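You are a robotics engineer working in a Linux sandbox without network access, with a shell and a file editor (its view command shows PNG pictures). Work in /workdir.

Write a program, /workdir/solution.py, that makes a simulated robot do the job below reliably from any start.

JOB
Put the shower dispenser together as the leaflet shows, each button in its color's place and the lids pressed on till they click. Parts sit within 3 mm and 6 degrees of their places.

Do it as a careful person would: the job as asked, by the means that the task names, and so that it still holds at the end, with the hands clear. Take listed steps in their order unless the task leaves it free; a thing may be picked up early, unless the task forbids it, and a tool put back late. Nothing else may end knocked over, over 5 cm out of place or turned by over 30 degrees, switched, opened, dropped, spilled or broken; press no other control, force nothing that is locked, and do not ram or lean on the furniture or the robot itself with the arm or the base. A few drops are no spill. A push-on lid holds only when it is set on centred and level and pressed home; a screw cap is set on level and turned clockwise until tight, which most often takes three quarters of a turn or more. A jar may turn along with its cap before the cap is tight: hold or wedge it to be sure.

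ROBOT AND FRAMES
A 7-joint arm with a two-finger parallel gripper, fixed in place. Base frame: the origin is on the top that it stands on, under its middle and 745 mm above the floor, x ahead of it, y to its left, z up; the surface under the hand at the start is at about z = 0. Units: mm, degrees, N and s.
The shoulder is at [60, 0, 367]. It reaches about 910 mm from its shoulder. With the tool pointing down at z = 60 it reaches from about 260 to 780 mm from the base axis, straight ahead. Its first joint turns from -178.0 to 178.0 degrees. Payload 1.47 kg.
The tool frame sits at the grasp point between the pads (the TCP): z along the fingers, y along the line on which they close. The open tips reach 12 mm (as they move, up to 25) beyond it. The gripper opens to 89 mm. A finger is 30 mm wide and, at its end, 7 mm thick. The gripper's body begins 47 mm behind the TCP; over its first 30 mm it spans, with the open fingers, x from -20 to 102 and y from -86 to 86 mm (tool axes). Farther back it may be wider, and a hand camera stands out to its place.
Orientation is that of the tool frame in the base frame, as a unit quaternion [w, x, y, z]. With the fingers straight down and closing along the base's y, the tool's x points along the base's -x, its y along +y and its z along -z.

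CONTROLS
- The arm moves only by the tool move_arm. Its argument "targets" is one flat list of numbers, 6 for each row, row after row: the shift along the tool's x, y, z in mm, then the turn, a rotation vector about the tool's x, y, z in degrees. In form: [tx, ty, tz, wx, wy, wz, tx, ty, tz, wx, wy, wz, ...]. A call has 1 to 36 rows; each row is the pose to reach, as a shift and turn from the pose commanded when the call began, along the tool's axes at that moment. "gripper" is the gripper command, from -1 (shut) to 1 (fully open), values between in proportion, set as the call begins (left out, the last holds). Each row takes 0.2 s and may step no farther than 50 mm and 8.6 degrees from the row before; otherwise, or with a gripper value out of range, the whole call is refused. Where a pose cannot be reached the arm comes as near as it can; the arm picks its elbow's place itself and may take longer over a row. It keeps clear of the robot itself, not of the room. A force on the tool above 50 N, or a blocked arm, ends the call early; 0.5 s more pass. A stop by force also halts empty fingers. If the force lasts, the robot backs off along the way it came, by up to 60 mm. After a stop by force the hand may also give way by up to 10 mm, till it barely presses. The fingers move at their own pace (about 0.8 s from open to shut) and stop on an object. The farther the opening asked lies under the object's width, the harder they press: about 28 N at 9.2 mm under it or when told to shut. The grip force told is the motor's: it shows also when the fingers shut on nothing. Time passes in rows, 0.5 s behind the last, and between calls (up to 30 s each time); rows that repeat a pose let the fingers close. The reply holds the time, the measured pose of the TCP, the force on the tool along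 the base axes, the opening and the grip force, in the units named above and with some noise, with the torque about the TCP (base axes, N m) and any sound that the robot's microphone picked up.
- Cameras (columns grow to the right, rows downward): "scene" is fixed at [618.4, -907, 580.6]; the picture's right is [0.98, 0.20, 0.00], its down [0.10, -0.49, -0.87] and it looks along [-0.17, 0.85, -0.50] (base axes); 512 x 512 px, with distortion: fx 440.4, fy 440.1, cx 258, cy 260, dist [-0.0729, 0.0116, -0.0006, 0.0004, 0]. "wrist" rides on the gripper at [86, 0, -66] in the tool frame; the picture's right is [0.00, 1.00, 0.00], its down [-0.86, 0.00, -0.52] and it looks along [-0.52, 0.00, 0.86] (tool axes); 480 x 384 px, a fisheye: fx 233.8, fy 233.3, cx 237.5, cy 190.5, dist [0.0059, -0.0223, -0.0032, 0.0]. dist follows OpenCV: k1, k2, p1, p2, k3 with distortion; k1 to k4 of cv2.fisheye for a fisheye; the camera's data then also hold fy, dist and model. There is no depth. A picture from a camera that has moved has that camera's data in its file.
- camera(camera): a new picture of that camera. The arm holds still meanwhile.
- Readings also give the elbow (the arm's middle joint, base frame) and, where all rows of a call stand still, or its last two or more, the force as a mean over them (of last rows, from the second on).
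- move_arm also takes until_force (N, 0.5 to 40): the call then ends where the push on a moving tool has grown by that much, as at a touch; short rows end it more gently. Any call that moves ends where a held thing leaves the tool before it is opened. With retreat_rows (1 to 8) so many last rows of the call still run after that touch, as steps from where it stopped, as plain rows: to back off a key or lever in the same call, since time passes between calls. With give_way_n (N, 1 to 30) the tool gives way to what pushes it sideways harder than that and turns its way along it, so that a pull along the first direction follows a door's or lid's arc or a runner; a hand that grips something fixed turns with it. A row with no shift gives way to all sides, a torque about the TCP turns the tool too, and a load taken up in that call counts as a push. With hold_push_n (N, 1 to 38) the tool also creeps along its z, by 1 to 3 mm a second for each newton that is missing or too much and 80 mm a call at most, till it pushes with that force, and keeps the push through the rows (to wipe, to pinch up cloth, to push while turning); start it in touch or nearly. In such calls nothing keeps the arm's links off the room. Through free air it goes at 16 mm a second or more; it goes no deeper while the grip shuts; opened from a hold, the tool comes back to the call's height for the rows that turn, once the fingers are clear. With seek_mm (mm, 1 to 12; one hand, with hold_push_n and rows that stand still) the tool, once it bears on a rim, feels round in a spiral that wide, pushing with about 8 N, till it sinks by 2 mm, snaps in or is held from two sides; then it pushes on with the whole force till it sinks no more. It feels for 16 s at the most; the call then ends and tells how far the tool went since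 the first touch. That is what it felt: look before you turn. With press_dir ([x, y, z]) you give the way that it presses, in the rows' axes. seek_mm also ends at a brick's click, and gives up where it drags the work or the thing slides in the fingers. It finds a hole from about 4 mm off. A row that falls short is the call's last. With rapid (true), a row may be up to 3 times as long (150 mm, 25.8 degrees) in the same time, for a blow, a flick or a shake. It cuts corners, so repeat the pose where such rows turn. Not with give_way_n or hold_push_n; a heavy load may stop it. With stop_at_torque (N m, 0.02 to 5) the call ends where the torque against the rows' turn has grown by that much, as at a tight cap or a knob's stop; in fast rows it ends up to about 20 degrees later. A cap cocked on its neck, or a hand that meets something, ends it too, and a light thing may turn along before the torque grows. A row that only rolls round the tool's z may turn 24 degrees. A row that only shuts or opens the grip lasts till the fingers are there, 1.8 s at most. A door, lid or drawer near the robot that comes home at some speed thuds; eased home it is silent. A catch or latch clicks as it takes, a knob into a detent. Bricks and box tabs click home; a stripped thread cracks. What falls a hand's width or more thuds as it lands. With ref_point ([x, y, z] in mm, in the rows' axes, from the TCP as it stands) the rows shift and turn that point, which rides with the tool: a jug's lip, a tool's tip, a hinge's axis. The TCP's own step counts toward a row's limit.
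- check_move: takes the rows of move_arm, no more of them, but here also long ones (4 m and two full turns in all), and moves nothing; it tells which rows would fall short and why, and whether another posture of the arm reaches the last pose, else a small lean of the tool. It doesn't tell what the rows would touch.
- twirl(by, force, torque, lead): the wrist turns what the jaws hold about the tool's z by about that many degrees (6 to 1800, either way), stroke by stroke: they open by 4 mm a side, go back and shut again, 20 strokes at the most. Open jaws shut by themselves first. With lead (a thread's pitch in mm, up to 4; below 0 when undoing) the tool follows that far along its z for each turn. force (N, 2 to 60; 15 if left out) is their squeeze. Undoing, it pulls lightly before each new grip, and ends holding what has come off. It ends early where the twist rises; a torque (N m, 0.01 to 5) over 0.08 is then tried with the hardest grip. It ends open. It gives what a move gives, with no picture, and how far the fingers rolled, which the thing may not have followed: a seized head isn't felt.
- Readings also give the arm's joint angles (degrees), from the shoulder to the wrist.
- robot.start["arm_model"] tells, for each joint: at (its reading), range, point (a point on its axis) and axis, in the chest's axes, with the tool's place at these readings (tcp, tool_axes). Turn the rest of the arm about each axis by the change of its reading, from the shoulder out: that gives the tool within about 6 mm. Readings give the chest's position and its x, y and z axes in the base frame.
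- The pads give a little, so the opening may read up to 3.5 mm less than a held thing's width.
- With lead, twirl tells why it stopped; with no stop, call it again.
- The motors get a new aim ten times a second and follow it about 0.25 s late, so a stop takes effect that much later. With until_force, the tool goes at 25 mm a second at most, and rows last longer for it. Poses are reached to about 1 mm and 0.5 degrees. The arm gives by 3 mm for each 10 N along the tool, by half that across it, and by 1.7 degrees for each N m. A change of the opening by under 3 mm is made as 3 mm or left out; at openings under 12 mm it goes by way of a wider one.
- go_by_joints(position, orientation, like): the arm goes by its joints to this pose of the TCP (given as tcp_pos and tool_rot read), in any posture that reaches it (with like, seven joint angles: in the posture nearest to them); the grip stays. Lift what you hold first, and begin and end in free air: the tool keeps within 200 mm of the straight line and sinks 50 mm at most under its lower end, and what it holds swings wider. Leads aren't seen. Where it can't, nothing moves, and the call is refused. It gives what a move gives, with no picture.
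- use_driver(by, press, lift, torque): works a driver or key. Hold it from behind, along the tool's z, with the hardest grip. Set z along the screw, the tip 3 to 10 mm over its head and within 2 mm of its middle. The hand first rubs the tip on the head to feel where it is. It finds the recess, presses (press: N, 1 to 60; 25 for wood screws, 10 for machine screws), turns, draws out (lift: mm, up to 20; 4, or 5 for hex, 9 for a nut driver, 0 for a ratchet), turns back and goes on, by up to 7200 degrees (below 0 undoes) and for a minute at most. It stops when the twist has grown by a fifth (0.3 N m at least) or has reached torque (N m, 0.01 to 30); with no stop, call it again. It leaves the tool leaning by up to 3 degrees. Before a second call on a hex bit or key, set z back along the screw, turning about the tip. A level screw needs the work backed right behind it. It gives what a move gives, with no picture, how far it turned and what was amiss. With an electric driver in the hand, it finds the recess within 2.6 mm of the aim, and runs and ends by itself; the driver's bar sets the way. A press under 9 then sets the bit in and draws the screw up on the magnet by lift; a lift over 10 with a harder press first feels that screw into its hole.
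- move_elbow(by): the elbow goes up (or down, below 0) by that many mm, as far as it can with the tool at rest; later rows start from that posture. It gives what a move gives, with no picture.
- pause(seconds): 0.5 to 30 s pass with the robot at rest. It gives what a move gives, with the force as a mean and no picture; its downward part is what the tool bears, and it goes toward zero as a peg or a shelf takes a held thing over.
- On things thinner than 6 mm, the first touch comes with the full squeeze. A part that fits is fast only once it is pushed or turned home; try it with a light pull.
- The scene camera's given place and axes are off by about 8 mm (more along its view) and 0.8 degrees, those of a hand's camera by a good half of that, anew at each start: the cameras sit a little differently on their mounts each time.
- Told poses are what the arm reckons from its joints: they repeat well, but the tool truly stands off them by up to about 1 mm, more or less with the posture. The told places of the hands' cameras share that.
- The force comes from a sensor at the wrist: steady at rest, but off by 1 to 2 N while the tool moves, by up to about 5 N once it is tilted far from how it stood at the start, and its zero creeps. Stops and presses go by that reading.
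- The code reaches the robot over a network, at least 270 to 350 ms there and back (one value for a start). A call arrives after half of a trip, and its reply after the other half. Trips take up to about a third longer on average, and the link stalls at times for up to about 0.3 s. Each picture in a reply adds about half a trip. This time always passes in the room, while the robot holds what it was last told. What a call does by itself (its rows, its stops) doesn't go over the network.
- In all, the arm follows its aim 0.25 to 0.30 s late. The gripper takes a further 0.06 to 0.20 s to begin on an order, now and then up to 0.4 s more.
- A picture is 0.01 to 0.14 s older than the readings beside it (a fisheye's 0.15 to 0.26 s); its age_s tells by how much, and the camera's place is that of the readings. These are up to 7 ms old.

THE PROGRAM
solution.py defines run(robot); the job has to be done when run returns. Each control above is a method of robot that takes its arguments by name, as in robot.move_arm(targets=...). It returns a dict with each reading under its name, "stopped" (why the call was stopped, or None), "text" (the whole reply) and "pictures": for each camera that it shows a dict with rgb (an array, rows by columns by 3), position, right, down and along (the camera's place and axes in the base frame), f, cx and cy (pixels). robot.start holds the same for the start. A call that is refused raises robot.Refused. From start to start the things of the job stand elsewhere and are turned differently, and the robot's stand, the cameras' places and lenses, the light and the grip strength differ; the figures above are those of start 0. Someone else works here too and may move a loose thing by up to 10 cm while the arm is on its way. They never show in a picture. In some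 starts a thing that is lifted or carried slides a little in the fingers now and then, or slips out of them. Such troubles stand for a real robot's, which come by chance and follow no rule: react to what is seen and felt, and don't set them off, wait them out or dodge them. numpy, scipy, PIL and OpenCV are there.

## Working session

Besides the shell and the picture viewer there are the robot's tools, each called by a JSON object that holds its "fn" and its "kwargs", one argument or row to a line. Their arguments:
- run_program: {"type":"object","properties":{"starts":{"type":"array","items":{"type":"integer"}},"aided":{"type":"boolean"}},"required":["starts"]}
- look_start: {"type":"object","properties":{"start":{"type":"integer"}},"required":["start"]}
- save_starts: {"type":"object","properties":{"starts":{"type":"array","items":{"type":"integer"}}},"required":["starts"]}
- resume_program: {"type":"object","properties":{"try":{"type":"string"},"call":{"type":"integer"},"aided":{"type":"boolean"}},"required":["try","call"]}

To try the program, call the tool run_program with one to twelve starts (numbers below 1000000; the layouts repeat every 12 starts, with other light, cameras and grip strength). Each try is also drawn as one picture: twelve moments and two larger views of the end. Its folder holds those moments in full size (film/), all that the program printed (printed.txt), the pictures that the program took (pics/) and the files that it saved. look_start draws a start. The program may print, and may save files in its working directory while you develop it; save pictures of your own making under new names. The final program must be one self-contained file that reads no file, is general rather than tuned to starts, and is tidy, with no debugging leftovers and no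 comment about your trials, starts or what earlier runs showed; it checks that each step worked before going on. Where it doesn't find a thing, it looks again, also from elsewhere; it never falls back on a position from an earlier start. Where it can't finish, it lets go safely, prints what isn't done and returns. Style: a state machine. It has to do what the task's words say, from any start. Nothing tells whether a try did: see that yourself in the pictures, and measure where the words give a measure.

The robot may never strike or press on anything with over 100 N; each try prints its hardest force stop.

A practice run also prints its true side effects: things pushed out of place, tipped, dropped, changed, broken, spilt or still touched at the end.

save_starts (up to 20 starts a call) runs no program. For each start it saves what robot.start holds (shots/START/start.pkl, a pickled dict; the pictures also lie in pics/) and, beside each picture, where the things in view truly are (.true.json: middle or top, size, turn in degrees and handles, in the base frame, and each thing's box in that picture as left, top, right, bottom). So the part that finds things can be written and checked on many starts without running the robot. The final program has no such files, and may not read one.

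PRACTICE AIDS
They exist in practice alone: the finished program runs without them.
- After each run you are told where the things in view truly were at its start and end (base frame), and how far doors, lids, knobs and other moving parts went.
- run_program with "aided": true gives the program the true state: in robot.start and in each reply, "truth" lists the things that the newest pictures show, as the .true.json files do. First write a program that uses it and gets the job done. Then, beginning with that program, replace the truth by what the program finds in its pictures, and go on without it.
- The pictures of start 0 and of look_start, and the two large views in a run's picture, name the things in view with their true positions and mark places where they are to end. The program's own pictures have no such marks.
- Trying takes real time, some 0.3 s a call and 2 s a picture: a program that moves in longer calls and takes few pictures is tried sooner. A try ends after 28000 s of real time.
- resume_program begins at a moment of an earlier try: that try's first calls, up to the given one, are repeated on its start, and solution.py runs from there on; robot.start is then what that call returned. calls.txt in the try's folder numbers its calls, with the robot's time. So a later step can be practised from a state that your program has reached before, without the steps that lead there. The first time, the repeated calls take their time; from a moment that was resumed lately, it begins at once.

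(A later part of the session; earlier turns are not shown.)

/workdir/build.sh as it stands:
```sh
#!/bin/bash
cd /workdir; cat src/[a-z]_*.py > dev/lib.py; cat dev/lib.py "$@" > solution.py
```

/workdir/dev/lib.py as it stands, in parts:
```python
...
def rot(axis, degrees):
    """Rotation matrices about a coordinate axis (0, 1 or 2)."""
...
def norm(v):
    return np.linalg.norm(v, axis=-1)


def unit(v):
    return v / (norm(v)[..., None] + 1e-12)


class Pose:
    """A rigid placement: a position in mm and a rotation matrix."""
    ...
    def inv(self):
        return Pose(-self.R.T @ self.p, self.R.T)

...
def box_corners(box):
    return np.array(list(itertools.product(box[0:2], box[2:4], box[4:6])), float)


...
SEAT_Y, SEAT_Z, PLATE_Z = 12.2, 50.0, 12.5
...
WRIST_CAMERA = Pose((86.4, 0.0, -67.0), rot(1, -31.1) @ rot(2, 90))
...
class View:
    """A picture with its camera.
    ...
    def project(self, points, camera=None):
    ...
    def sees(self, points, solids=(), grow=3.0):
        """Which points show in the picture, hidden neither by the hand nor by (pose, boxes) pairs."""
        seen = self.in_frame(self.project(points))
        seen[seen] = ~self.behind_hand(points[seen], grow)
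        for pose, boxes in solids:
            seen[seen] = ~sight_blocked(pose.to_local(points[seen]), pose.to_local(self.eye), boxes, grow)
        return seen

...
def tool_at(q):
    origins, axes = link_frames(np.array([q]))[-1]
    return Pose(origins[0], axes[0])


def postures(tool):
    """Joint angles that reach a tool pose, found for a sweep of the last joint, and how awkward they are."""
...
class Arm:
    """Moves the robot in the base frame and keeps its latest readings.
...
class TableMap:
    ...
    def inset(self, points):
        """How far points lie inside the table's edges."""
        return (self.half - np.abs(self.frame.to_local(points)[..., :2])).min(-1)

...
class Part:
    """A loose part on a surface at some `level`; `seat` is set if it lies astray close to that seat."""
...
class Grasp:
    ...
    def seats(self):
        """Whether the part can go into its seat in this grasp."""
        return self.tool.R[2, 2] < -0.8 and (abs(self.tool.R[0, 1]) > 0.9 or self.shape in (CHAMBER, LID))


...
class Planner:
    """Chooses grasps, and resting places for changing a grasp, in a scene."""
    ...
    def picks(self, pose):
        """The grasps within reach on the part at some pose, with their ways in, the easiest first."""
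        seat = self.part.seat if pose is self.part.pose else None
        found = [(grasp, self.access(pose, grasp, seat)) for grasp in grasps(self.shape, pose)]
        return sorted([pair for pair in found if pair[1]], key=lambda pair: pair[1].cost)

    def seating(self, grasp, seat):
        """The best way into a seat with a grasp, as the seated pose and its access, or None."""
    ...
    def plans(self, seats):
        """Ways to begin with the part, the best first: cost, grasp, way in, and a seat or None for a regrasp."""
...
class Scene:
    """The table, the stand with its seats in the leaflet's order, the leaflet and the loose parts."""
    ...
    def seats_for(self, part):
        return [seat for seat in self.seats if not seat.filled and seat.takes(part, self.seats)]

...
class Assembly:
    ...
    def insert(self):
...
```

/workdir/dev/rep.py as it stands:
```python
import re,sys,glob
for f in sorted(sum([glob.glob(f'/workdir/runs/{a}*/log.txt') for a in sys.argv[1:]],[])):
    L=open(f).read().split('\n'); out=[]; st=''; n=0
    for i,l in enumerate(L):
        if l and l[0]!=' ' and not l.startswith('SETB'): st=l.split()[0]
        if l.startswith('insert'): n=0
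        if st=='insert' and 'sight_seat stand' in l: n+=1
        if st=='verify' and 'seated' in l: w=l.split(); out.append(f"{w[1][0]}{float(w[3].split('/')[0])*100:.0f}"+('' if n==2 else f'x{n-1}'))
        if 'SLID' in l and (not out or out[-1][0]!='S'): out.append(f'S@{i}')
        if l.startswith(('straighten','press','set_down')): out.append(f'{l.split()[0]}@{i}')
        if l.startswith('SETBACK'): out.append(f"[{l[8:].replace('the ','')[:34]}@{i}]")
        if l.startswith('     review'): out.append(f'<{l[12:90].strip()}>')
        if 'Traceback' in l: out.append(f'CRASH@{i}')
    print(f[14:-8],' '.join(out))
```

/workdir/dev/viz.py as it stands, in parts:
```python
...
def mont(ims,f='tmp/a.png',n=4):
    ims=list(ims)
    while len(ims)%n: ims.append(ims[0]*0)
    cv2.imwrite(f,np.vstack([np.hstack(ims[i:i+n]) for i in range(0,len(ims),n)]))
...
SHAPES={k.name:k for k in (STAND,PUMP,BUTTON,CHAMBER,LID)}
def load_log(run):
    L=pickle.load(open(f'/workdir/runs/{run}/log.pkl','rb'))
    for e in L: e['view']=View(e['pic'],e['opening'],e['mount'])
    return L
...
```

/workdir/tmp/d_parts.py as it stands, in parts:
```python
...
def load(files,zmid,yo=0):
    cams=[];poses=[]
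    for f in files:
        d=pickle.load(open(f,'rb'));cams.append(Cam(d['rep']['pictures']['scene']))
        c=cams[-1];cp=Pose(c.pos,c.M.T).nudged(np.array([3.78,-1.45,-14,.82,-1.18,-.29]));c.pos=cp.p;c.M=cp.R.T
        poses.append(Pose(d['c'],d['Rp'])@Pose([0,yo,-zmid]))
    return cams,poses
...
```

```bash
cd /workdir && export OMP_NUM_THREADS=1; python dev/rep.py 027 | cut -c1-900; grep -n "" runs/027_start23/log.txt | sed -n '/no pump was/,$p' | cut -c1-190 | grep -v "move_arm  ->" | head -90
```

```text
027_start23 p73 p79 [no pump was found within reach@180] [arm was stopped on its way (force @192] [arm was stopped on its way (arm wa@198] [arm was stopped on its way (arm wa@204] [arm was stopped on its way (arm wa@210] [arm was stopped on its way (arm wa@216] [pump has slid in fingers@275] set_down@279 [pump has slid in fingers@316] set_down@320
027_start28 p75 p74 p82 <xxx......... []> b72 b95 b95 <xxxxxx...... []> c74 c72 c70 <xxxxxxxxx... []> l82 set_down@768 l85 l89 <xxxxxxxxxxxx []>
027_start29 p81 [pump has slid in fingers@143] set_down@147 [pump is not where it was seen@169] p82 p90 <xxx......... []> b93 b95 set_down@490 [button slipped out of fingers@523] <xxxx.x...... []> b93 <xxxxxx...... []> set_down@646 set_down@675 set_down@707 c79 c63 c70 <xxxxxxxxx... []> [lid has slid in fingers@953] set_down@958 [lid has slid in fingers@995] set_down@999 l87 set_down@1091 [lid has slid in fingers@1123] set_down@1127 l87 [lid has slid in fingers@1231] [lid slipped out of fingers@1237] <xxxxxxxxxxx. []> [no lid was found within reach@1320] <xxxxxxxxxxx. []> [no lid was found within reach@1387] <xxxxxxxxxxx. []> [no lid was found within reach@1461]
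027_start30 [arm cannot get down to pump this w@60] set_down@85 [pump is not where it was seen@112] p72x2 p60 p60x2 <xxx......... []> [button has slid in fingers@402] set_down@412 b84 b94 b91 <xxxxxx...... []> c77 c59 c74 <xxxxxxxxx... []> set_down@871 l82 l86 l85 <xxxxxxxxxxxx []>
027_start33 set_down@63 p61 p59 p73 <xxx......... []> b89 b86 b95 <xxxxxx...... []> c74 c83 c76 <xxxxxxxxx... []> l86 l86 set_down@824 l87 <xxxxxxxxxxxx []>
027_start34 p83 p77 p71 <xxx......... []> b93x3 set_down@357 b95 [no button was found within reach@444] <xxxxx....... []> set_down@522 b86 <xxxxxx...... []> c79 c64 c78 <xxxxxxxxx... []> l91 l87 set_down@966 set_down@997 set_down@1029 set_down@1061 set_down@1092 set_down@1124 set_down@1156 set_down@1188 set_down@1220 set_down@1253 set_down@1284 set_down@1316 set_down@1348 set_down@1381 set_down@1412 set_down@1445 set_down@1477 set_down@1510 set_down@1543 set_down@1576 set_down@1608 set_down@1639 set_down@1672 set_down@1705 set_down@1736 set_down@1768 set_down@1800
181:SETBACK no pump was found within reach
182:recover t=248 pump middle pump
183:   #126 254s move_arm {'gripper': 1.0} -> [-223.7  -27.8  164.8] F[-0.4 -0.3  0. ] w88.7 
184:   #127 look 28 ['recover', 'run']
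185:survey t=254 pump middle pump
186:   #128 262s go_by_joints  -> [-482.2   43.6  295.7] F[-0.5 -1.1  0.5] w88.7 
187:   #129 266s go_by_joints  -> [-332.   111.1  299. ] F[-0.5  0.   0.1] w88.7 
188:   #130 268s go_by_joints  -> [-259.2   85.4  546. ] F[ 0.1 -0.1 -0.2] w88.7 
189:   #131 270s go_by_joints  -> [-30.3 -14.1 704.9] F[-0.5 -0.3  0. ] w88.7 
190:   #131 go_by_joints REFUSED it found no way there; nothing moved [126.1 -31.8 -22.6  78.4  -6.4 127.8 135.3]
191:   #132 check would fall short: row 9, 10, 11, 12, 13, 14, 15 (row 9: the arm would meet the robot's body; short by 20.0 mm and 4.0 degrees; another posture of the 
192:   #133 272s go_by_joints  -> [ 19.9 140.5 664.4] F[-0.3 -0.4  0.1] w88.7 the force on the tool passed its limit a
193:SETBACK the arm was stopped on its way (the force on the tool passed its limit at 50 N (the readings are from after the stop); the commanded pose is now the measured one)
194:recover t=272 pump middle pump
195:   #134 274s move_arm {'gripper': 1.0} -> [ 19.7 140.4 664.3] F[-0.4 -0.3 -0.1] w88.7 
196:   #135 look 29 ['recover', 'run']
197:survey t=274 pump middle pump
198:   #136 277s go_by_joints  -> [ 19.7 140.4 664.3] F[-0.5 -0.4  0. ] w88.7 the arm was blocked (arm near the robot'
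199:SETBACK the arm was stopped on its way (the arm was blocked (arm near the robot's body); the commanded pose is now the measured one)
200:recover t=277 pump middle pump
201:   #137 278s move_arm {'gripper': 1.0} -> [ 19.7 140.4 664.3] F[-0.3 -0.4 -0.2] w88.7 
202:   #138 look 30 ['recover', 'run']
203:survey t=278 pump middle pump
204:   #139 281s go_by_joints  -> [ 19.5 141.4 663.6] F[-0.7 -0.3  0. ] w88.7 the arm was blocked (arm near the robot'
205:SETBACK the arm was stopped on its way (the arm was blocked (arm near the robot's body); the commanded pose is now the measured one)
206:recover t=281 pump middle pump
207:   #140 283s move_arm {'gripper': 1.0} -> [ 19.6 141.3 663.7] F[-0.7 -0.1 -0.2] w88.7 
208:   #141 look 31 ['recover', 'run']
209:survey t=283 pump middle pump
210:   #142 285s go_by_joints  -> [ 19.6 141.3 663.7] F[-0.7 -0.1 -0.2] w88.7 the arm was blocked (arm near the robot'
211:SETBACK the arm was stopped on its way (the arm was blocked (arm near the robot's body); the commanded pose is now the measured one)
212:recover t=285 pump middle pump
213:   #143 287s move_arm {'gripper': 1.0} -> [ 19.6 141.3 663.7] F[-0.7 -0.2 -0.2] w88.7 
214:   #144 look 32 ['recover', 'run']
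215:survey t=287 pump middle pump
216:   #145 289s go_by_joints  -> [ 19.6 141.3 663.7] F[-0.7  0.  -0.3] w88.7 the arm was blocked (arm near the robot'
217:SETBACK the arm was stopped on its way (the arm was blocked (arm near the robot's body); the commanded pose is now the measured one)
218:recover t=289 pump middle pump
219:   #146 291s move_arm {'gripper': 1.0} -> [ 19.6 141.3 663.7] F[-0.5 -0.3 -0.2] w88.7 
220:   #147 look 33 ['recover', 'run']
221:survey t=291 pump middle pump
222:   #148 295s go_by_joints  -> [129.3 259.  379.3] F[-1.   0.  -0.3] w88.7 
223:   #149 look 34 ['look_from', 'overview']
224:   #150 300s go_by_joints  -> [166.3 177.2 630.2] F[-0.7 -0.5 -0.2] w88.7 
225:   #151 302s go_by_joints  -> [ 218.7 -135.8  675.2] F[-0.2 -0.3 -0.2] w88.7 
226:   #152 305s go_by_joints  -> [ -84.  -310.7  633. ] F[-0.8 -0.4  0.2] w88.7 
227:   #153 307s go_by_joints  -> [ 104.7 -317.7  579.6] F[-0.5  0.   0. ] w88.7 
228:   #154 310s go_by_joints  -> [-120.3 -378.3  407.4] F[-0.4 -0.2  0.1] w88.7 
229:   #154 go_by_joints REFUSED it found no way there; nothing moved [-153.7  -61.2   -8.   157.6   -9.8   65.7    9. ]
233:   #161 look 35 ['look_from', 'overview']
234:   #162 327s go_by_joints  -> [-138.7    0.6  379.2] F[-0.3 -0.9  0. ] w88.7 
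235:   #163 look 36 ['look_from', 'overview']
236:   #164 335s go_by_joints  -> [  58.6 -357.3  459.4] F[-0.7 -0.3 -0.1] w88.7 
237:   #165 337s go_by_joints  -> [-103.5 -428.6  554.4] F[-0.9 -0.2 -0.3] w88.7 
238:   #166 339s go_by_joints  -> [  -4.  -247.1  672.8] F[-0.5 -0.4  0.1] w88.7 
239:   #167 341s go_by_joints  -> [ 214.7 -117.2  569.2] F[-0.3 -0.2 -0.4] w88.7 
240:   #168 343s go_by_joints  -> [231.7  99.3 380.2] F[-0.6  0.1  0.2] w88.7 
241:   #169 look 37 ['look_from', 'overview']
242:     unmoved stand agree 0.69/740 at [ 33.7 494.8   0.1] rot [-0.   0.1] yaw -37.4
243:find_parts t=343 pump middle pump
244:     parts [('chamber', 425, 603, -103), ('chamber', 447, 492, -80), ('chamber', 38, 700, -120), ('lid', 241, 722, 65), ('lid', 154, 640, 6), ('lid', 243, 398, 0), ('pump', -197, 21, 151
245:   state 169
246:choose t=343 pump middle pump
247:   #170 348s go_by_joints  -> [240.5 -54.  611.7] F[-0.4  0.   0.1] w88.7 
248:   #171 350s go_by_joints  -> [  48.7 -349.2  600.1] F[-0.6 -0.4 -0.2] w88.7 
249:   #172 352s go_by_joints  -> [-214.3 -269.3  414.1] F[-0.6 -0.6 -0.3] w88.7 
250:   #173 354s go_by_joints  -> [-245.7    7.9  215.8] F[-0.3 -0.5 -0.4] w88.7 
251:   #174 356s go_by_joints  -> [-221.6  -23.   155.1] F[-0.2 -0.8  0.1] w88.7 
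252:pick t=356 pump right pump
253:   #175 358s move_arm {'gripper': 0.25984251968503935} -> [-221.5  -23.   155. ] F[-0.1 -0.8 -0.1] w56.0 
254:   #176 look 38 ['pick', 'run']
255:     locate pump agree 0.77/104 at [-204.1    9.     0.1] rot [-0.  0.] yaw 151.6
257:   #179 look 39 ['pick', 'run']
258:     locate pump agree 0.60/130 at [-203.9    8.7    0.1] rot [0. 0.] yaw 151.6
260:   #181 364s move_arm {'until_force': 7} -> [-205.9    4.9   34.9] F[-0.6 -0.3 -0.5] w56.0 
261:   #182 367s move_arm {'gripper': -1.0} -> [-206.6    4.9   35.1] F[-0.6 -0.6 -0.6] w40.0 
263:carry t=369 pump right pump
264:   #184 look 40 ['carry', 'run']
265:     trial pump agree 0.74/112 at [-218.6  -18.3  120.8] rot [0.  0.2] yaw 151.7
266:     trial pump agree 0.74/112 at [-218.6  -18.3  120.8] rot [0.  0.2] yaw 151.7
267:     held  [-4.1  0.5 35.1] [-14.7  -0.    0.1]
268:   #185 374s go_by_joints  -> [ -42.8 -266.7  193. ] F[-0.6 -1.1 -0.9] w40.0 
269:   #186 376s go_by_joints  -> [ 252.2 -212.   232.5] F[-0.2 -0.4 -0.5] w40.0 
270:   #187 379s go_by_joints  -> [333.4  72.2 269.1] F[-0.5 -0.3 -0.5] w40.0 
271:   #188 382s go_by_joints  -> [306.2 284.4 249.8] F[-0.1 -0.2 -0.8] w40.0 
272:   #189 386s go_by_joints  -> [105.2 460.8 174.7] F[-0.6 -0.7 -0.5] w40.0 
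273:insert t=386 pump right pump
274:   #190 look 41 ['sight_seat', 'insert']
275:     trial pump agree 0.47/112 at [101.9 456.1 139.5] rot [-1.6  0. ] yaw -37.7
276:SETBACK the pump has slid in the fingers
```

```bash
cd /workdir && grep -n "" runs/027_start23/log.txt | sed -n '128,181p;276,330p' | cut -c1-260 | grep -v "move_arm  ->"; sed -n '124,134p' runs/027_start23/calls.txt | cut -c1-330
```

```text
128:carry t=191 pump middle pump
129:   #92 look 22 ['carry', 'run']
130:     trial pump agree 0.64/110 at [-60.6 269.4 119.1] rot [ 0.1 -0.1] yaw 167.1
131:     trial pump agree 0.64/110 at [-60.6 269.4 119.1] rot [ 0.1 -0.1] yaw 167.1
132:     held  [ 5.2  0.5 35.5] [14.9 -0.   0.1]
133:   #93 196s go_by_joints  -> [ 39.3 501.4 175.6] F[-0.3 -0.2 -0.7] w40.0 
134:insert t=196 pump middle pump
135:   #94 look 23 ['sight_seat', 'insert']
136:     trial pump agree 0.75/110 at [ 41.6 504.6 140. ] rot [0.1 0. ] yaw -37.7
137:     trial pump agree 0.75/110 at [ 41.6 504.6 140. ] rot [0.1 0. ] yaw -37.7
138:     held  [ 5.1  0.5 35.5] [14.9  0.   0.1]
139:     sight_seat stand agree 0.69/219 at [ 33.7 494.9   0.1] rot [0. 0.] yaw -37.2
141:   #97 look 24 ['sight_seat', 'insert']
142:     trial pump agree 0.76/109 at [ 40.7 503.8  67.8] rot [-0.1 -0. ] yaw -37.7
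143:     trial pump agree 0.76/109 at [ 40.7 503.8  67.8] rot [-0.1 -0. ] yaw -37.7
144:     held  [ 5.3  0.5 35.5] [15.   0.1  0.1]
145:     sight_seat stand agree 0.54/171 at [ 33.6 495.1   0.3] rot [0. 0.] yaw -37.7
158:   #110 220s move_arm {'gripper': 0.25984251968503935} -> [ 38.7 501.1  84.2] F[-0.5 -0.3 -0.4] w56.0 
160:verify t=222 pump middle pump
161:   #112 look 25 ['verify', 'run']
162:     seated pump agree 0.79/156 at [ 41.7 505.2  49.9] rot [ 0.4 -0.1] yaw -37.4
163:   state 112
164:choose t=222 pump middle pump
165:examine t=222 pump middle pump
166:   #113 225s go_by_joints  -> [253.1 375.8 509. ] F[0.1 0.5 0.1] w56.0 
167:   #114 227s go_by_joints  -> [ 87.9   9.9 705.2] F[-0.2 -0.4 -0.4] w56.0 
168:   #115 229s go_by_joints  -> [-148.    -9.6  676.7] F[-0.8 -0.4  0.1] w56.0 
169:   #116 231s go_by_joints  -> [-272.    41.7  521.5] F[-0.6 -0.3 -0.4] w56.0 
170:   #117 233s go_by_joints  -> [-294.4  -50.9  288.6] F[-0.7 -0.9  0.2] w56.0 
171:   #118 234s go_by_joints  -> [-245.7   47.5  164.1] F[-0.3  0.  -0.2] w56.0 
172:   #119 look 26 ['look_from', 'examine']
173:   #120 238s go_by_joints  -> [-395.8   44.9  203.4] F[-0.6 -1.2 -0.1] w56.0 
174:   #120 go_by_joints REFUSED it found no way there; nothing moved [151.   16.2  45.5 134.1 156.3 -40.4 153. ]
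177:   #125 look 27 ['look_from', 'examine']
178:   state 125
179:choose t=248 pump middle pump
180:   #125 go_by_joints REFUSED it found no way there; nothing moved [157.1  25.6  47.2 131.2 142.8 -50.1  -9. ]
181:SETBACK no pump was found within reach
276:SETBACK the pump has slid in the fingers
277:recover t=386 pump right pump
278:put_aside t=386 pump right pump
279:   #191 390s go_by_joints  -> [313.2 273.1 155.2] F[-0.5 -0.8 -0.5] w40.0 
280:set_down t=390 pump right pump
282:   #194 396s move_arm {'until_force': 4} -> [314.3 274.1  38.9] F[-0.5 -0.7  0.4] w40.0 stopped in row 14: the force on the tool
283:   #195 398s move_arm {'gripper': 0.25984251968503935} -> [314.2 274.   38.9] F[-0.4 -0.2 -0.5] w56.0 
285:   state 196
286:choose t=400 pump right pump
287:examine t=400 pump right pump
288:   #197 406s go_by_joints  -> [300.3 318.4 194.7] F[-0.2 -0.5 -0.6] w56.0 
289:   #198 408s go_by_joints  -> [339.5 221.6 163.9] F[-0.5 -0.4 -0.8] w56.0 
290:   #199 look 42 ['look_from', 'examine']
291:   #200 410s go_by_joints  -> [339.9 300.3 164.2] F[-0.1  0.  -0.8] w56.0 
292:   #201 look 43 ['look_from', 'examine']
293:   state 201
294:choose t=410 pump right pump
295:   #202 417s go_by_joints  -> [318.  241.3 172.4] F[-0.4 -0.3  0. ] w56.0 
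296:   #203 418s go_by_joints  -> [311.6 272.1 155. ] F[-0.6 -0.6 -0.6] w56.0 
297:pick t=418 pump right pump
298:   #204 420s move_arm {'gripper': 0.25984251968503935} -> [311.7 271.9 155.1] F[-0.5 -0.4 -0.3] w56.0 
299:   #205 look 44 ['pick', 'run']
300:     locate pump agree 0.90/100 at [309.1 269.2   0.1] rot [-0.  0.] yaw -45.0
302:   #208 look 45 ['pick', 'run']
303:     locate pump agree 0.86/134 at [308.9 269.2   0.2] rot [-0.  0.] yaw -45.1
305:   #210 427s move_arm {'until_force': 7} -> [312.1 272.3  35.3] F[-0.3 -0.7 -0.5] w56.0 
306:   #211 429s move_arm {'gripper': -1.0} -> [312.  272.3  35.4] F[-0.2 -0.5 -0.3] w40.0 
308:carry t=431 pump right pump
309:   #213 look 46 ['carry', 'run']
310:     trial pump agree 0.91/112 at [309.  269.6 120. ] rot [ 0.3 -0. ] yaw -45.3
311:     trial pump agree 0.91/112 at [309.  269.6 120. ] rot [ 0.3 -0. ] yaw -45.3
312:     held  [-5.4  0.5 35.1] [-15.1  -0.    0.2]
313:   #214 435s go_by_joints  -> [105.4 460.1 175.6] F[-0.5 -0.2 -0.6] w40.0 
314:insert t=435 pump right pump
315:   #215 look 47 ['sight_seat', 'insert']
316:     trial pump agree 0.55/112 at [102.4 456.8 139.3] rot [ 0.3 -0.1] yaw -37.5
317:SETBACK the pump has slid in the fingers
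318:withdraw t=435 pump right pump
319:put_aside t=435 pump right pump
320:   #216 439s go_by_joints  -> [313.  272.4 155.4] F[-0.2 -0.5 -0.7] w40.0 
321:set_down t=439 pump right pump
323:   #219 444s move_arm {'until_force': 4} -> [313.8 272.8  42.5] F[-0.8 -0.2  0.5] w40.0 stopped in row 12: the force on the tool
324:   #220 447s move_arm {'gripper': 0.25984251968503935} -> [312.8 272.6  42.4] F[-0.7 -0.4 -0.3] w56.0 
327:mount [0.62, -1.54, -4.95, 0.41, 0.28, 0.02, 0.38]
124 248.3 s move_arm
125 248.7 s camera
126 254.5 s move_arm
127 254.9 s camera
128 262.3 s go_by_joints
129 265.6 s go_by_joints
130 267.6 s go_by_joints
131 269.5 s go_by_joints
132 270.1 s check_move
133 272.5 s go_by_joints
134 274.4 s move_arm
```

```bash
cd /workdir && ls runs/027_start23 runs/027_start23/film | head -40; export OMP_NUM_THREADS=1; python - <<'E'
import sys; sys.path.insert(0,'/workdir/dev')
from viz import *
L=load_log('027_start23')
for i in (28,29): print(L[i]['view'].tool.p, L[i]['view'].tool.R)
print(tool_at(np.array([126.1,-31.8,-22.6,78.4,-6.4,127.8,135.3])).p)
cv2.imwrite('tmp/a.png',np.hstack([L[i]['view'].rgb[:,:,::-1] for i in (28,29)]))
E
grep -n "" runs/027_start23/log.txt | sed -n 191p
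```

```text
runs/027_start23:
calls.txt
film
film.png
log.pkl
log.txt
pics
printed.txt
solution.py
states.pkl

runs/027_start23/film:
00_0s.png
01_24s.png
02_44s.png
03_92s.png
04_109s.png
05_139s.png
06_166s.png
07_209s.png
08_248s.png
09_311s.png
10_367s.png
11_451s.png
[-223.73  -27.63  164.72] [[-0.48 -0.88  0.04]
 [-0.87  0.48  0.07]
 [-0.08 -0.   -1.  ]]
[ 19.48 140.69 663.94] [[ 0.95  0.31  0.01]
 [ 0.31 -0.95  0.08]
 [ 0.04 -0.07 -1.  ]]
[ 92.18 214.18 679.35]
191:   #132 check would fall short: row 9, 10, 11, 12, 13, 14, 15 (row 9: the arm would meet the robot's body; short by 20.0 mm and 4.0 degrees; another posture of the 
```

```bash
cd /workdir && python -c "
import cv2,numpy as np
a=[cv2.imread(f'runs/027_start23/film/{n}.png') for n in ('08_248s','09_311s')]; print(a[0].shape)
b=cv2.imread('tmp/a.png'); a=np.hstack(a); b=cv2.resize(b,(a.shape[1],b.shape[0]*a.shape[1]//b.shape[1])); cv2.imwrite('tmp/b.png',np.vstack([a,b]))"
```

```text
(400, 640, 3)
```

View /workdir/tmp/b.png

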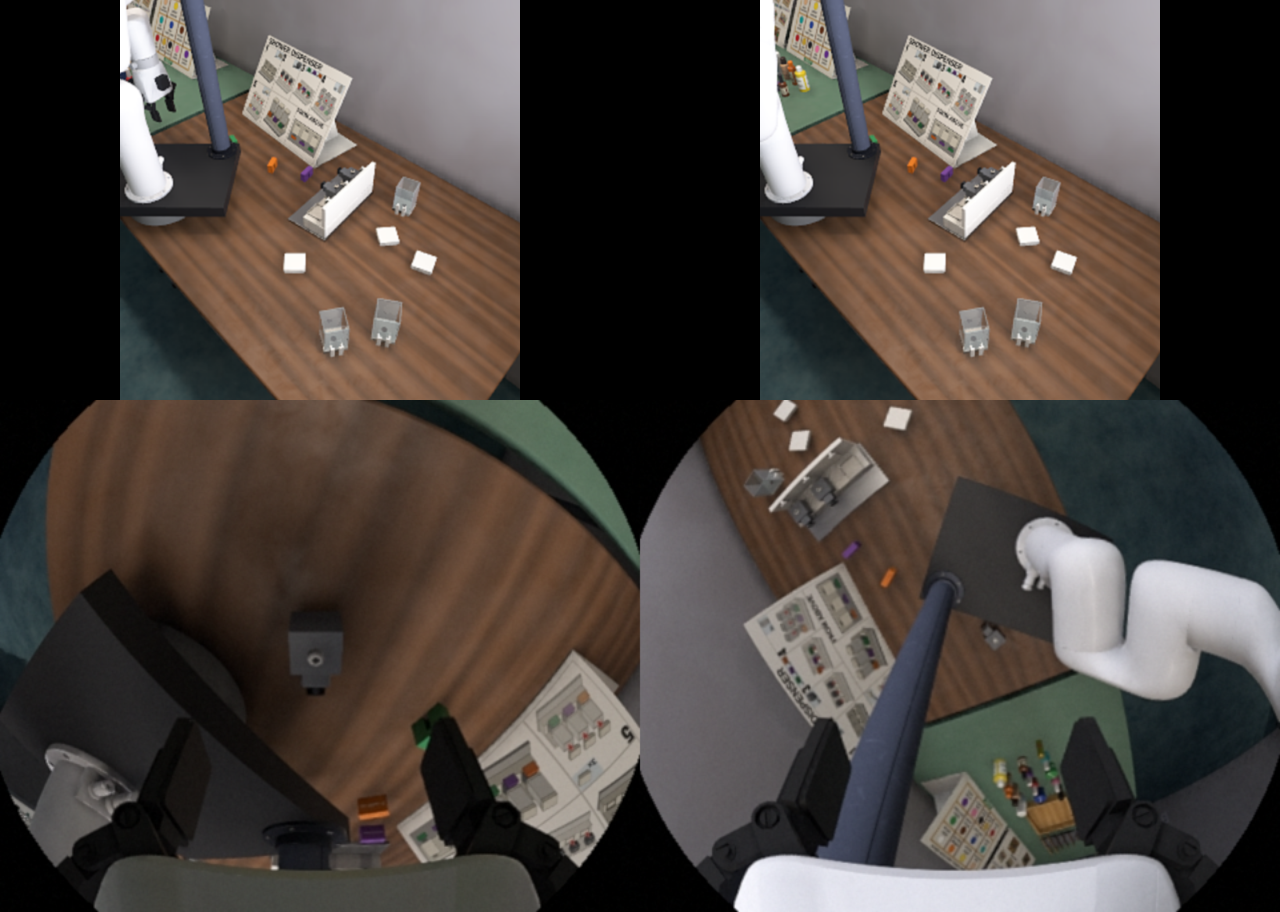

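```bash
cd /workdir && cat > dev/x5.py <<'E'


def run(robot):
    import pickle
    arm = Arm(robot); out = []
    for eye, at in [((420, -60, 560), (-103, 172, 800)), ((400, 250, 600), (-103, 172, 800)), ((250, -300, 650), (-103, 172, 800))]:
        along = unit(np.array(at, float) - eye); best = None
        for roll in range(0, 360, 30):
            right = unit(np.cross(along, Z)); R = np.stack([right, np.cross(along, right), along], 1) @ rot(2, roll)
            tool = Pose(eye, R) @ WRIST_CAMERA.inv(); q, c = postures(tool)
            if len(q) and (best is None or c[0] < best[0]): best = c[0], q[0], tool
        print(best and best[:2])
        if not best: continue
        x, y, z, w = Rotation.from_matrix(best[2].R).as_quat().tolist()
        try: robot.go_by_joints(position=best[2].p.tolist(), orientation=[w, x, y, z], like=best[1].tolist())
        except robot.Refused as e: print(e); continue
        out.append(robot.camera(camera='wrist')['pictures']['wrist'])
    pickle.dump(out, open('pole.pkl', 'wb'))
E
./build.sh dev/x5.py
```

```text
(no output)
```

{"fn": "run_program", "kwargs": {
  "starts": [0],
  "aided": true
}}

```text
start 0: the program ran to its end; ended at 13 s after 6 calls; force stops 0; side effects: none; picture: runs/028_start0/film.png
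truly, at the start (base frame, mm): dispenser stand middle [370.0, -154.0, 61.0], turned -135.0 degrees; pump middle [166.0, 87.0, 21.0], turned 149.0 degrees; orange button middle [184.0, 224.0, 15.0], turned -41.0 degrees; soap chamber middle [575.0, -181.0, 45.0], turned -52.0 degrees; pump middle [489.0, 175.0, 21.0], turned -90.0 degrees; purple button middle [541.0, -54.0, 15.0], turned -73.0 degrees; soap chamber middle [375.0, 34.0, 45.0], turned 143.0 degrees; pump middle [106.0, 272.0, 21.0], turned 122.0 degrees; green button middle [472.0, 70.0, 15.0], turned -26.0 degrees; soap chamber middle [782.0, -226.0, 45.0], turned 35.0 degrees; chamber lid middle [596.0, -329.0, 11.0], turned 35.0 degrees; chamber lid middle [757.0, -58.0, 11.0], turned 113.0 degrees; chamber lid middle [462.0, -289.0, 11.0], turned 172.0 degrees
truly, at the end (base frame, mm): dispenser stand middle [370.0, -154.0, 61.0], turned -135.0 degrees; pump middle [166.0, 87.0, 21.0], turned 149.0 degrees; orange button middle [184.0, 224.0, 15.0], turned -41.0 degrees; soap chamber middle [575.0, -181.0, 45.0], turned -52.0 degrees; pump middle [489.0, 175.0, 21.0], turned -90.0 degrees; purple button middle [541.0, -54.0, 15.0], turned -73.0 degrees; soap chamber middle [375.0, 34.0, 45.0], turned 143.0 degrees; pump middle [106.0, 272.0, 21.0], turned 122.0 degrees; green button middle [472.0, 70.0, 15.0], turned -26.0 degrees; soap chamber middle [782.0, -226.0, 45.0], turned 35.0 degrees; chamber lid middle [596.0, -329.0, 11.0], turned 35.0 degrees; chamber lid middle [757.0, -58.0, 11.0], turned 113.0 degrees; chamber lid middle [462.0, -289.0, 11.0], turned 172.0 degrees
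(np.float64(0.5039884705108182), array([-68.98287496,  13.175534  ,  30.46536375, 106.54275152,
        63.94444523, 158.66542175, -15.        ]))
(np.float64(0.586816475109182), array([-16.50446896,  16.00704667,  28.93933286,  85.76439401,
        73.95079652, 149.08604722,  24.        ]))
(np.float64(1.173397824928592), array([ 15.76309846,  19.35839893, -53.60006064,  91.69394028,
       -73.70317654, 161.85217275,  -3.        ]))
```

```bash
cd /workdir && export OMP_NUM_THREADS=1; cat > dev/t32.py <<'E'
import sys; sys.path.insert(0,'/workdir/dev')
from viz import *
P=pickle.load(open('/workdir/runs/028_start0/pole.pkl','rb')); ims=[]
boxes=eval(sys.argv[1]) if len(sys.argv)>1 else []
for p in P:
    v=View(p,88); k=2; im=cv2.resize(v.rgb[:,:,::-1].copy(),None,fx=k,fy=k,interpolation=cv2.INTER_CUBIC)
    for z in range(500,1400,100):
        u=(v.project(np.array([-103,172,z]))+.5)*k; cv2.circle(im,tuple(u.astype(int).tolist()),2,(0,255,255),-1); cv2.putText(im,str(z),tuple((u+[4,4]).astype(int).tolist()),0,.35,(0,255,255),1)
    for b in boxes:
        c=box_corners(b)
        for i,j in itertools.combinations(range(8),2):
            if (c[i]!=c[j]).sum()==1: cv2.polylines(im,[((v.project(np.linspace(c[i],c[j],8))+.5)*k).astype(np.int32)],False,(0,0,255),1)
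    ims.append(im[130:640,220:740])
mont(ims,n=3)
E
python dev/t32.py
```

```text
(no output)
```

View /workdir/tmp/a.png

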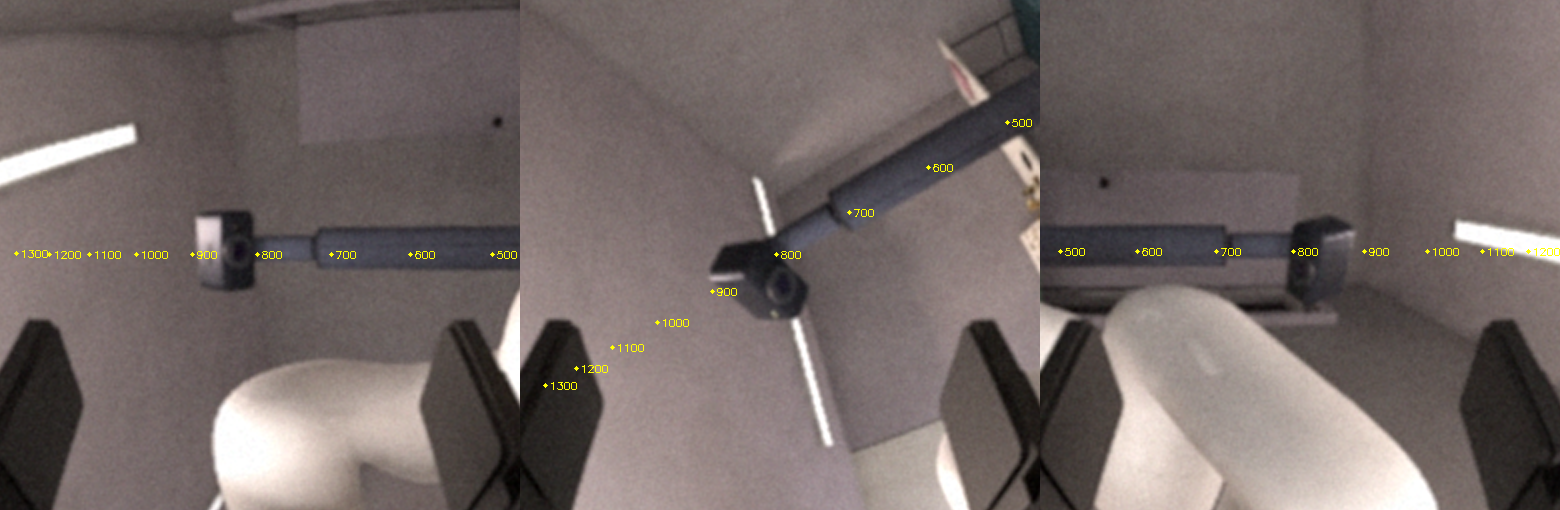

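```bash
cd /workdir && grep -n "" runs/027_start34/log.txt | sed -n '935,1032p' | cut -c1-150 | grep -v "move_arm\|trial"; grep -n "" runs/027_start29/log.txt | sed -n '1222,1325p' | cut -c1-200 | grep -v "move_arm  ->\|go_by_joints  ->\|seated\|look"
```

```text
939:verify t=1172 lid middle lid
940:   #633 look 127 ['verify', 'run']
941:     seated lid agree 0.87/78 at [284.1 256.9 168.3] rot [0.9 0.2] yaw 1.8
942:   state 633
943:choose t=1172 lid middle lid
944:examine t=1172 lid middle lid
945:   #634 1179s go_by_joints  -> [690.2 311.8 153.3] F[-0.9 -0.9 -0.3] w68.8 
946:   #635 look 128 ['look_from', 'examine']
947:   #636 1186s go_by_joints  -> [717.4 238.7 153.2] F[-0.8 -0.7  0. ] w68.8 
948:   #637 look 129 ['look_from', 'examine']
949:   state 637
950:choose t=1186 lid middle lid
951:   #638 1192s go_by_joints  -> [735.2 284.5 150. ] F[-0.7 -0.9  0.1] w68.8 
952:pick t=1192 lid 
954:   #640 look 130 ['pick', 'run']
955:     locate lid agree 0.94/78 at [736.1 287.6  -0.1] rot [-0.  0.] yaw 64.8
957:   #643 look 131 ['pick', 'run']
958:     locate lid agree 0.80/95 at [736.3 288.1  -0.2] rot [-0.   0.1] yaw 64.9
963:carry t=1204 lid 
964:put_aside t=1204 lid 
965:   #648 1210s go_by_joints  -> [465.   27.5 205.8] F[-0.5 -1.  -0.3] w52.8 
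966:   #649 1211s go_by_joints  -> [375.9  -0.2 150.8] F[-0.7 -0.3 -0.2] w52.8 
967:set_down t=1211 lid 
972:   state 654
973:choose t=1222 lid 
974:examine t=1222 lid 
975:   #655 1224s go_by_joints  -> [ 487.6 -182.7  242.1] F[-0.8 -0.8 -0.1] w68.8 
976:   #656 1227s go_by_joints  -> [397.6   0.5 153.1] F[-0.7 -0.6  0.3] w68.8 
977:   #657 look 132 ['look_from', 'examine']
978:   #658 1230s go_by_joints  -> [342.1 -55.3 153.4] F[-1.  -0.5  0. ] w68.8 
979:   #659 look 133 ['look_from', 'examine']
980:   state 659
981:choose t=1230 lid 
982:   #660 1238s go_by_joints  -> [508.3  13.  226.1] F[-1.1 -1.1  0.1] w68.8 
983:   #661 1240s go_by_joints  -> [376.1   0.8 150. ] F[-1.1 -0.7  0.3] w68.8 
984:pick t=1240 lid 
986:   #663 look 134 ['pick', 'run']
987:     locate lid agree 0.95/78 at [341.    0.4   0.4] rot [0. 0.] yaw 0.5
989:   #666 look 135 ['pick', 'run']
990:     locate lid agree 0.77/95 at [340.6   0.3   0.6] rot [ 0. -0.] yaw 0.5
995:carry t=1252 lid 
996:put_aside t=1252 lid 
997:   #671 1255s go_by_joints  -> [375.9   0.2 150.4] F[-1.  -0.1  0.3] w52.8 
998:set_down t=1255 lid 
1003:   state 676
1004:choose t=1265 lid 
1005:examine t=1265 lid 
1006:   #677 1268s go_by_joints  -> [442.7 -55.7 181.6] F[-1.4 -0.3  0.1] w68.8 
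1007:   #678 1270s go_by_joints  -> [ 512.4 -166.   319. ] F[-1.  -1.5 -0.3] w68.8 
1008:   #679 1271s go_by_joints  -> [397.4   0.2 153.3] F[-0.7 -0.5  0.3] w68.8 
1009:   #680 look 136 ['look_from', 'examine']
1010:   #681 1274s go_by_joints  -> [341.7 -55.5 153.5] F[-0.9 -0.7  0.2] w68.8 
1011:   #682 look 137 ['look_from', 'examine']
1012:   state 682
1013:choose t=1274 lid 
1014:   #683 1282s go_by_joints  -> [403.2 -23.9 176.2] F[-1.1 -0.3  0.6] w68.8 
1015:   #684 1284s go_by_joints  -> [377.8   0.1 150.4] F[-1.  -0.3  0.4] w68.8 
1016:pick t=1284 lid 
1018:   #686 look 138 ['pick', 'run']
1019:     locate lid agree 0.96/78 at [341.6   0.2   0.4] rot [0. 0.] yaw 0.2
1021:   #689 look 139 ['pick', 'run']
1022:     locate lid agree 0.66/95 at [341.2   0.1   0.7] rot [ 0. -0.] yaw 0.1
1027:carry t=1296 lid 
1028:put_aside t=1296 lid 
1029:   #694 1298s go_by_joints  -> [376.1  -0.4 150. ] F[-1.  -0.4  0.1] w52.8 
1030:set_down t=1298 lid 
1224:   #818 go_by_joints REFUSED it found no way there; nothing moved [ 110.4   18.4  -54.3  117.3 -101.6  -21.8  -75.4]
1229:insert t=1517 lid right lid
1231:     trial lid agree 0.09/63 at [277.6 378.2 215.2] rot [ 0.2 -0.8] yaw 177.8
1232:SETBACK the lid has slid in the fingers
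1233:recover t=1517 lid right lid
1234:put_aside t=1517 lid right lid
1235:   #825 go_by_joints REFUSED it found no way there; nothing moved [ 50.3  32.5  -9.3  99.2 -86.4  -7.9 -69.8]
1238:SETBACK the lid slipped out of the fingers
1239:recover t=1529 lid right lid
1240:   #830 1532s move_arm {'gripper': 1.0} -> [419.5 554.8 251.7] F[-0.5  0.  -0.3] w88.8 
1242:survey t=1532 lid right lid
1248:find_parts t=1540 lid right lid
1249:     parts [] missing 1
1250:survey t=1540 lid right lid
1269:inspect t=1603 lid right lid
1276:     refit_stand stand agree 0.87/188 at [286.7 300.4   0. ] rot [0. 0.] yaw 87.7
1286:     review xxxxxxxxxxx. []
1287:find_parts t=1612 lid right lid
1288:     parts [] missing 1
1293:     parts [] missing 1
1297:     parts [] missing 1
1300:     parts [] missing 1
1307:     parts [] missing 1
1314:     parts [] missing 1
1318:     parts [] missing 1
1319:   state 884
1320:choose t=1828 lid right lid
1321:SETBACK no lid was found within reach
1322:recover t=1828 lid right lid
1323:   #885 1862s move_arm {'gripper': 1.0} -> [740.2   0.3 368.4] F[-0.2  0.2 -0.7] w88.8 
1325:survey t=1862 lid right lid
```

```bash
cd /workdir && cat >> dev/viz.py <<'E'
def scene_at(run,n):
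    St=pickle.load(open(f'/workdir/runs/{run}/states.pkl','rb')); d=St[n]; sc=Scene(); t=sc.table
    sc.stand,sc.leaflet,t.frame,t.half=Pose(*d['stand']),Pose(*d['leaflet']),Pose(*d['frame']),d['half']
    t.wood,t.open=(np.unpackbits(d[k])[:len(t.points)].astype(bool) for k in ('wood','open'))
    for s,v in zip(sc.seats,d['seats']): s.filled,s.clicked,s.hue=v
    for name,p,h,e,k in d['loose']:
        part=Part(SHAPES[name],Pose(*p),0.0 if k is None else SEAT_Z,None if k is None else sc.seats[k]); part.hue,part.examined=h,e; sc.loose.append(part)
    return sc
E
cat > dev/t33.py <<'E'
import sys; sys.path.insert(0,'/workdir/dev')
from viz import *
sc=scene_at('027_start34',682); p=sc.loose[0]; pl=Planner(sc,p,1.5); seats=sc.seats_for(p)
for g,w in pl.picks(p.pose)[:16]:
    s=pl.seating(g,seats[0]); print(round(w.cost,1),w.tool.R[:,2],w.tool.R[:,0],g.seats,s and round(s[1].cost,1))
print([(round(c,1),str(s)) for c,g,w,s in pl.plans(seats)])
sc=scene_at('027_start29',884); print(sc.table.frame.p,sc.table.frame.yaw,sc.table.half,sc.table.inset(np.array([617,635,0.])))
L=load_log('027_start29'); ims=[]
for i,e in enumerate(L):
    if 830<e['n']<884:
        v=e['view']; P=np.array([[617,635,11.]])
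        if v.sees(P)[0]:
            u=v.project(P)[0].astype(int); print(i,v.eye,norm(v.eye[:2]-P[0,:2])/v.eye[2]); im=cv2.copyMakeBorder(v.rgb[:,:,::-1].copy(),60,60,60,60,0); ims.append(cv2.resize(im[u[1]:u[1]+120,u[0]:u[0]+120],(300,300)))
mont(ims[:10],n=5)
E
export OMP_NUM_THREADS=1; python dev/t33.py
```

```text
2.4 [-0.26 -0.   -0.97] [ 0.97  0.   -0.26] True None
2.5 [-0.26 -0.   -0.97] [-0.97 -0.    0.26] True None
2.6 [-0.5  -0.   -0.87] [ 0.87  0.   -0.5 ] True None
3.2 [-0.    0.26 -0.97] [-0.    0.97  0.26] True None
3.2 [ 0.   -0.26 -0.97] [ 0.   -0.97  0.26] True None
3.3 [-0.    0.5  -0.87] [ 0.   -0.87 -0.5 ] True None
3.3 [ 0.   -0.5  -0.87] [-0.    0.87 -0.5 ] True None
3.4 [-0.    0.26 -0.97] [ 0.   -0.97 -0.26] True None
3.4 [-0.  0. -1.] [-1. -0.  0.] True 2.5
3.4 [-0.  0. -1.] [ 1.  0. -0.] True 2.5
3.4 [ 0.  0. -1.] [-0.  1.  0.] True 2.5
3.4 [ 0.  0. -1.] [ 0. -1. -0.] True 2.5
3.5 [-0.5  -0.   -0.87] [-0.87 -0.    0.5 ] True None
3.8 [ 0.   -0.26 -0.97] [-0.    0.97 -0.26] True None
3.9 [-0.    0.5  -0.87] [-0.    0.87  0.5 ] True None
4.5 [ 0.   -0.5  -0.87] [ 0.   -0.87  0.5 ] True None
[(np.float64(17.8), 'None'), (np.float64(17.8), 'None'), (np.float64(18.1), 'None')]
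[232.41 264.79   0.  ] 89.04515838623048 [403.87 662.84] 27.310541011419616
171 [375.33 463.24 231.48] 1.2808151713876363
172 [365.49 521.94 462.26] 0.5965338539390251
173 [490.58 424.86 462.26] 0.5305193675717947
178 [514.9   -4.14 462.56] 1.3992395020655854
179 [365.97 203.48 288.08] 1.7329525514585726
```

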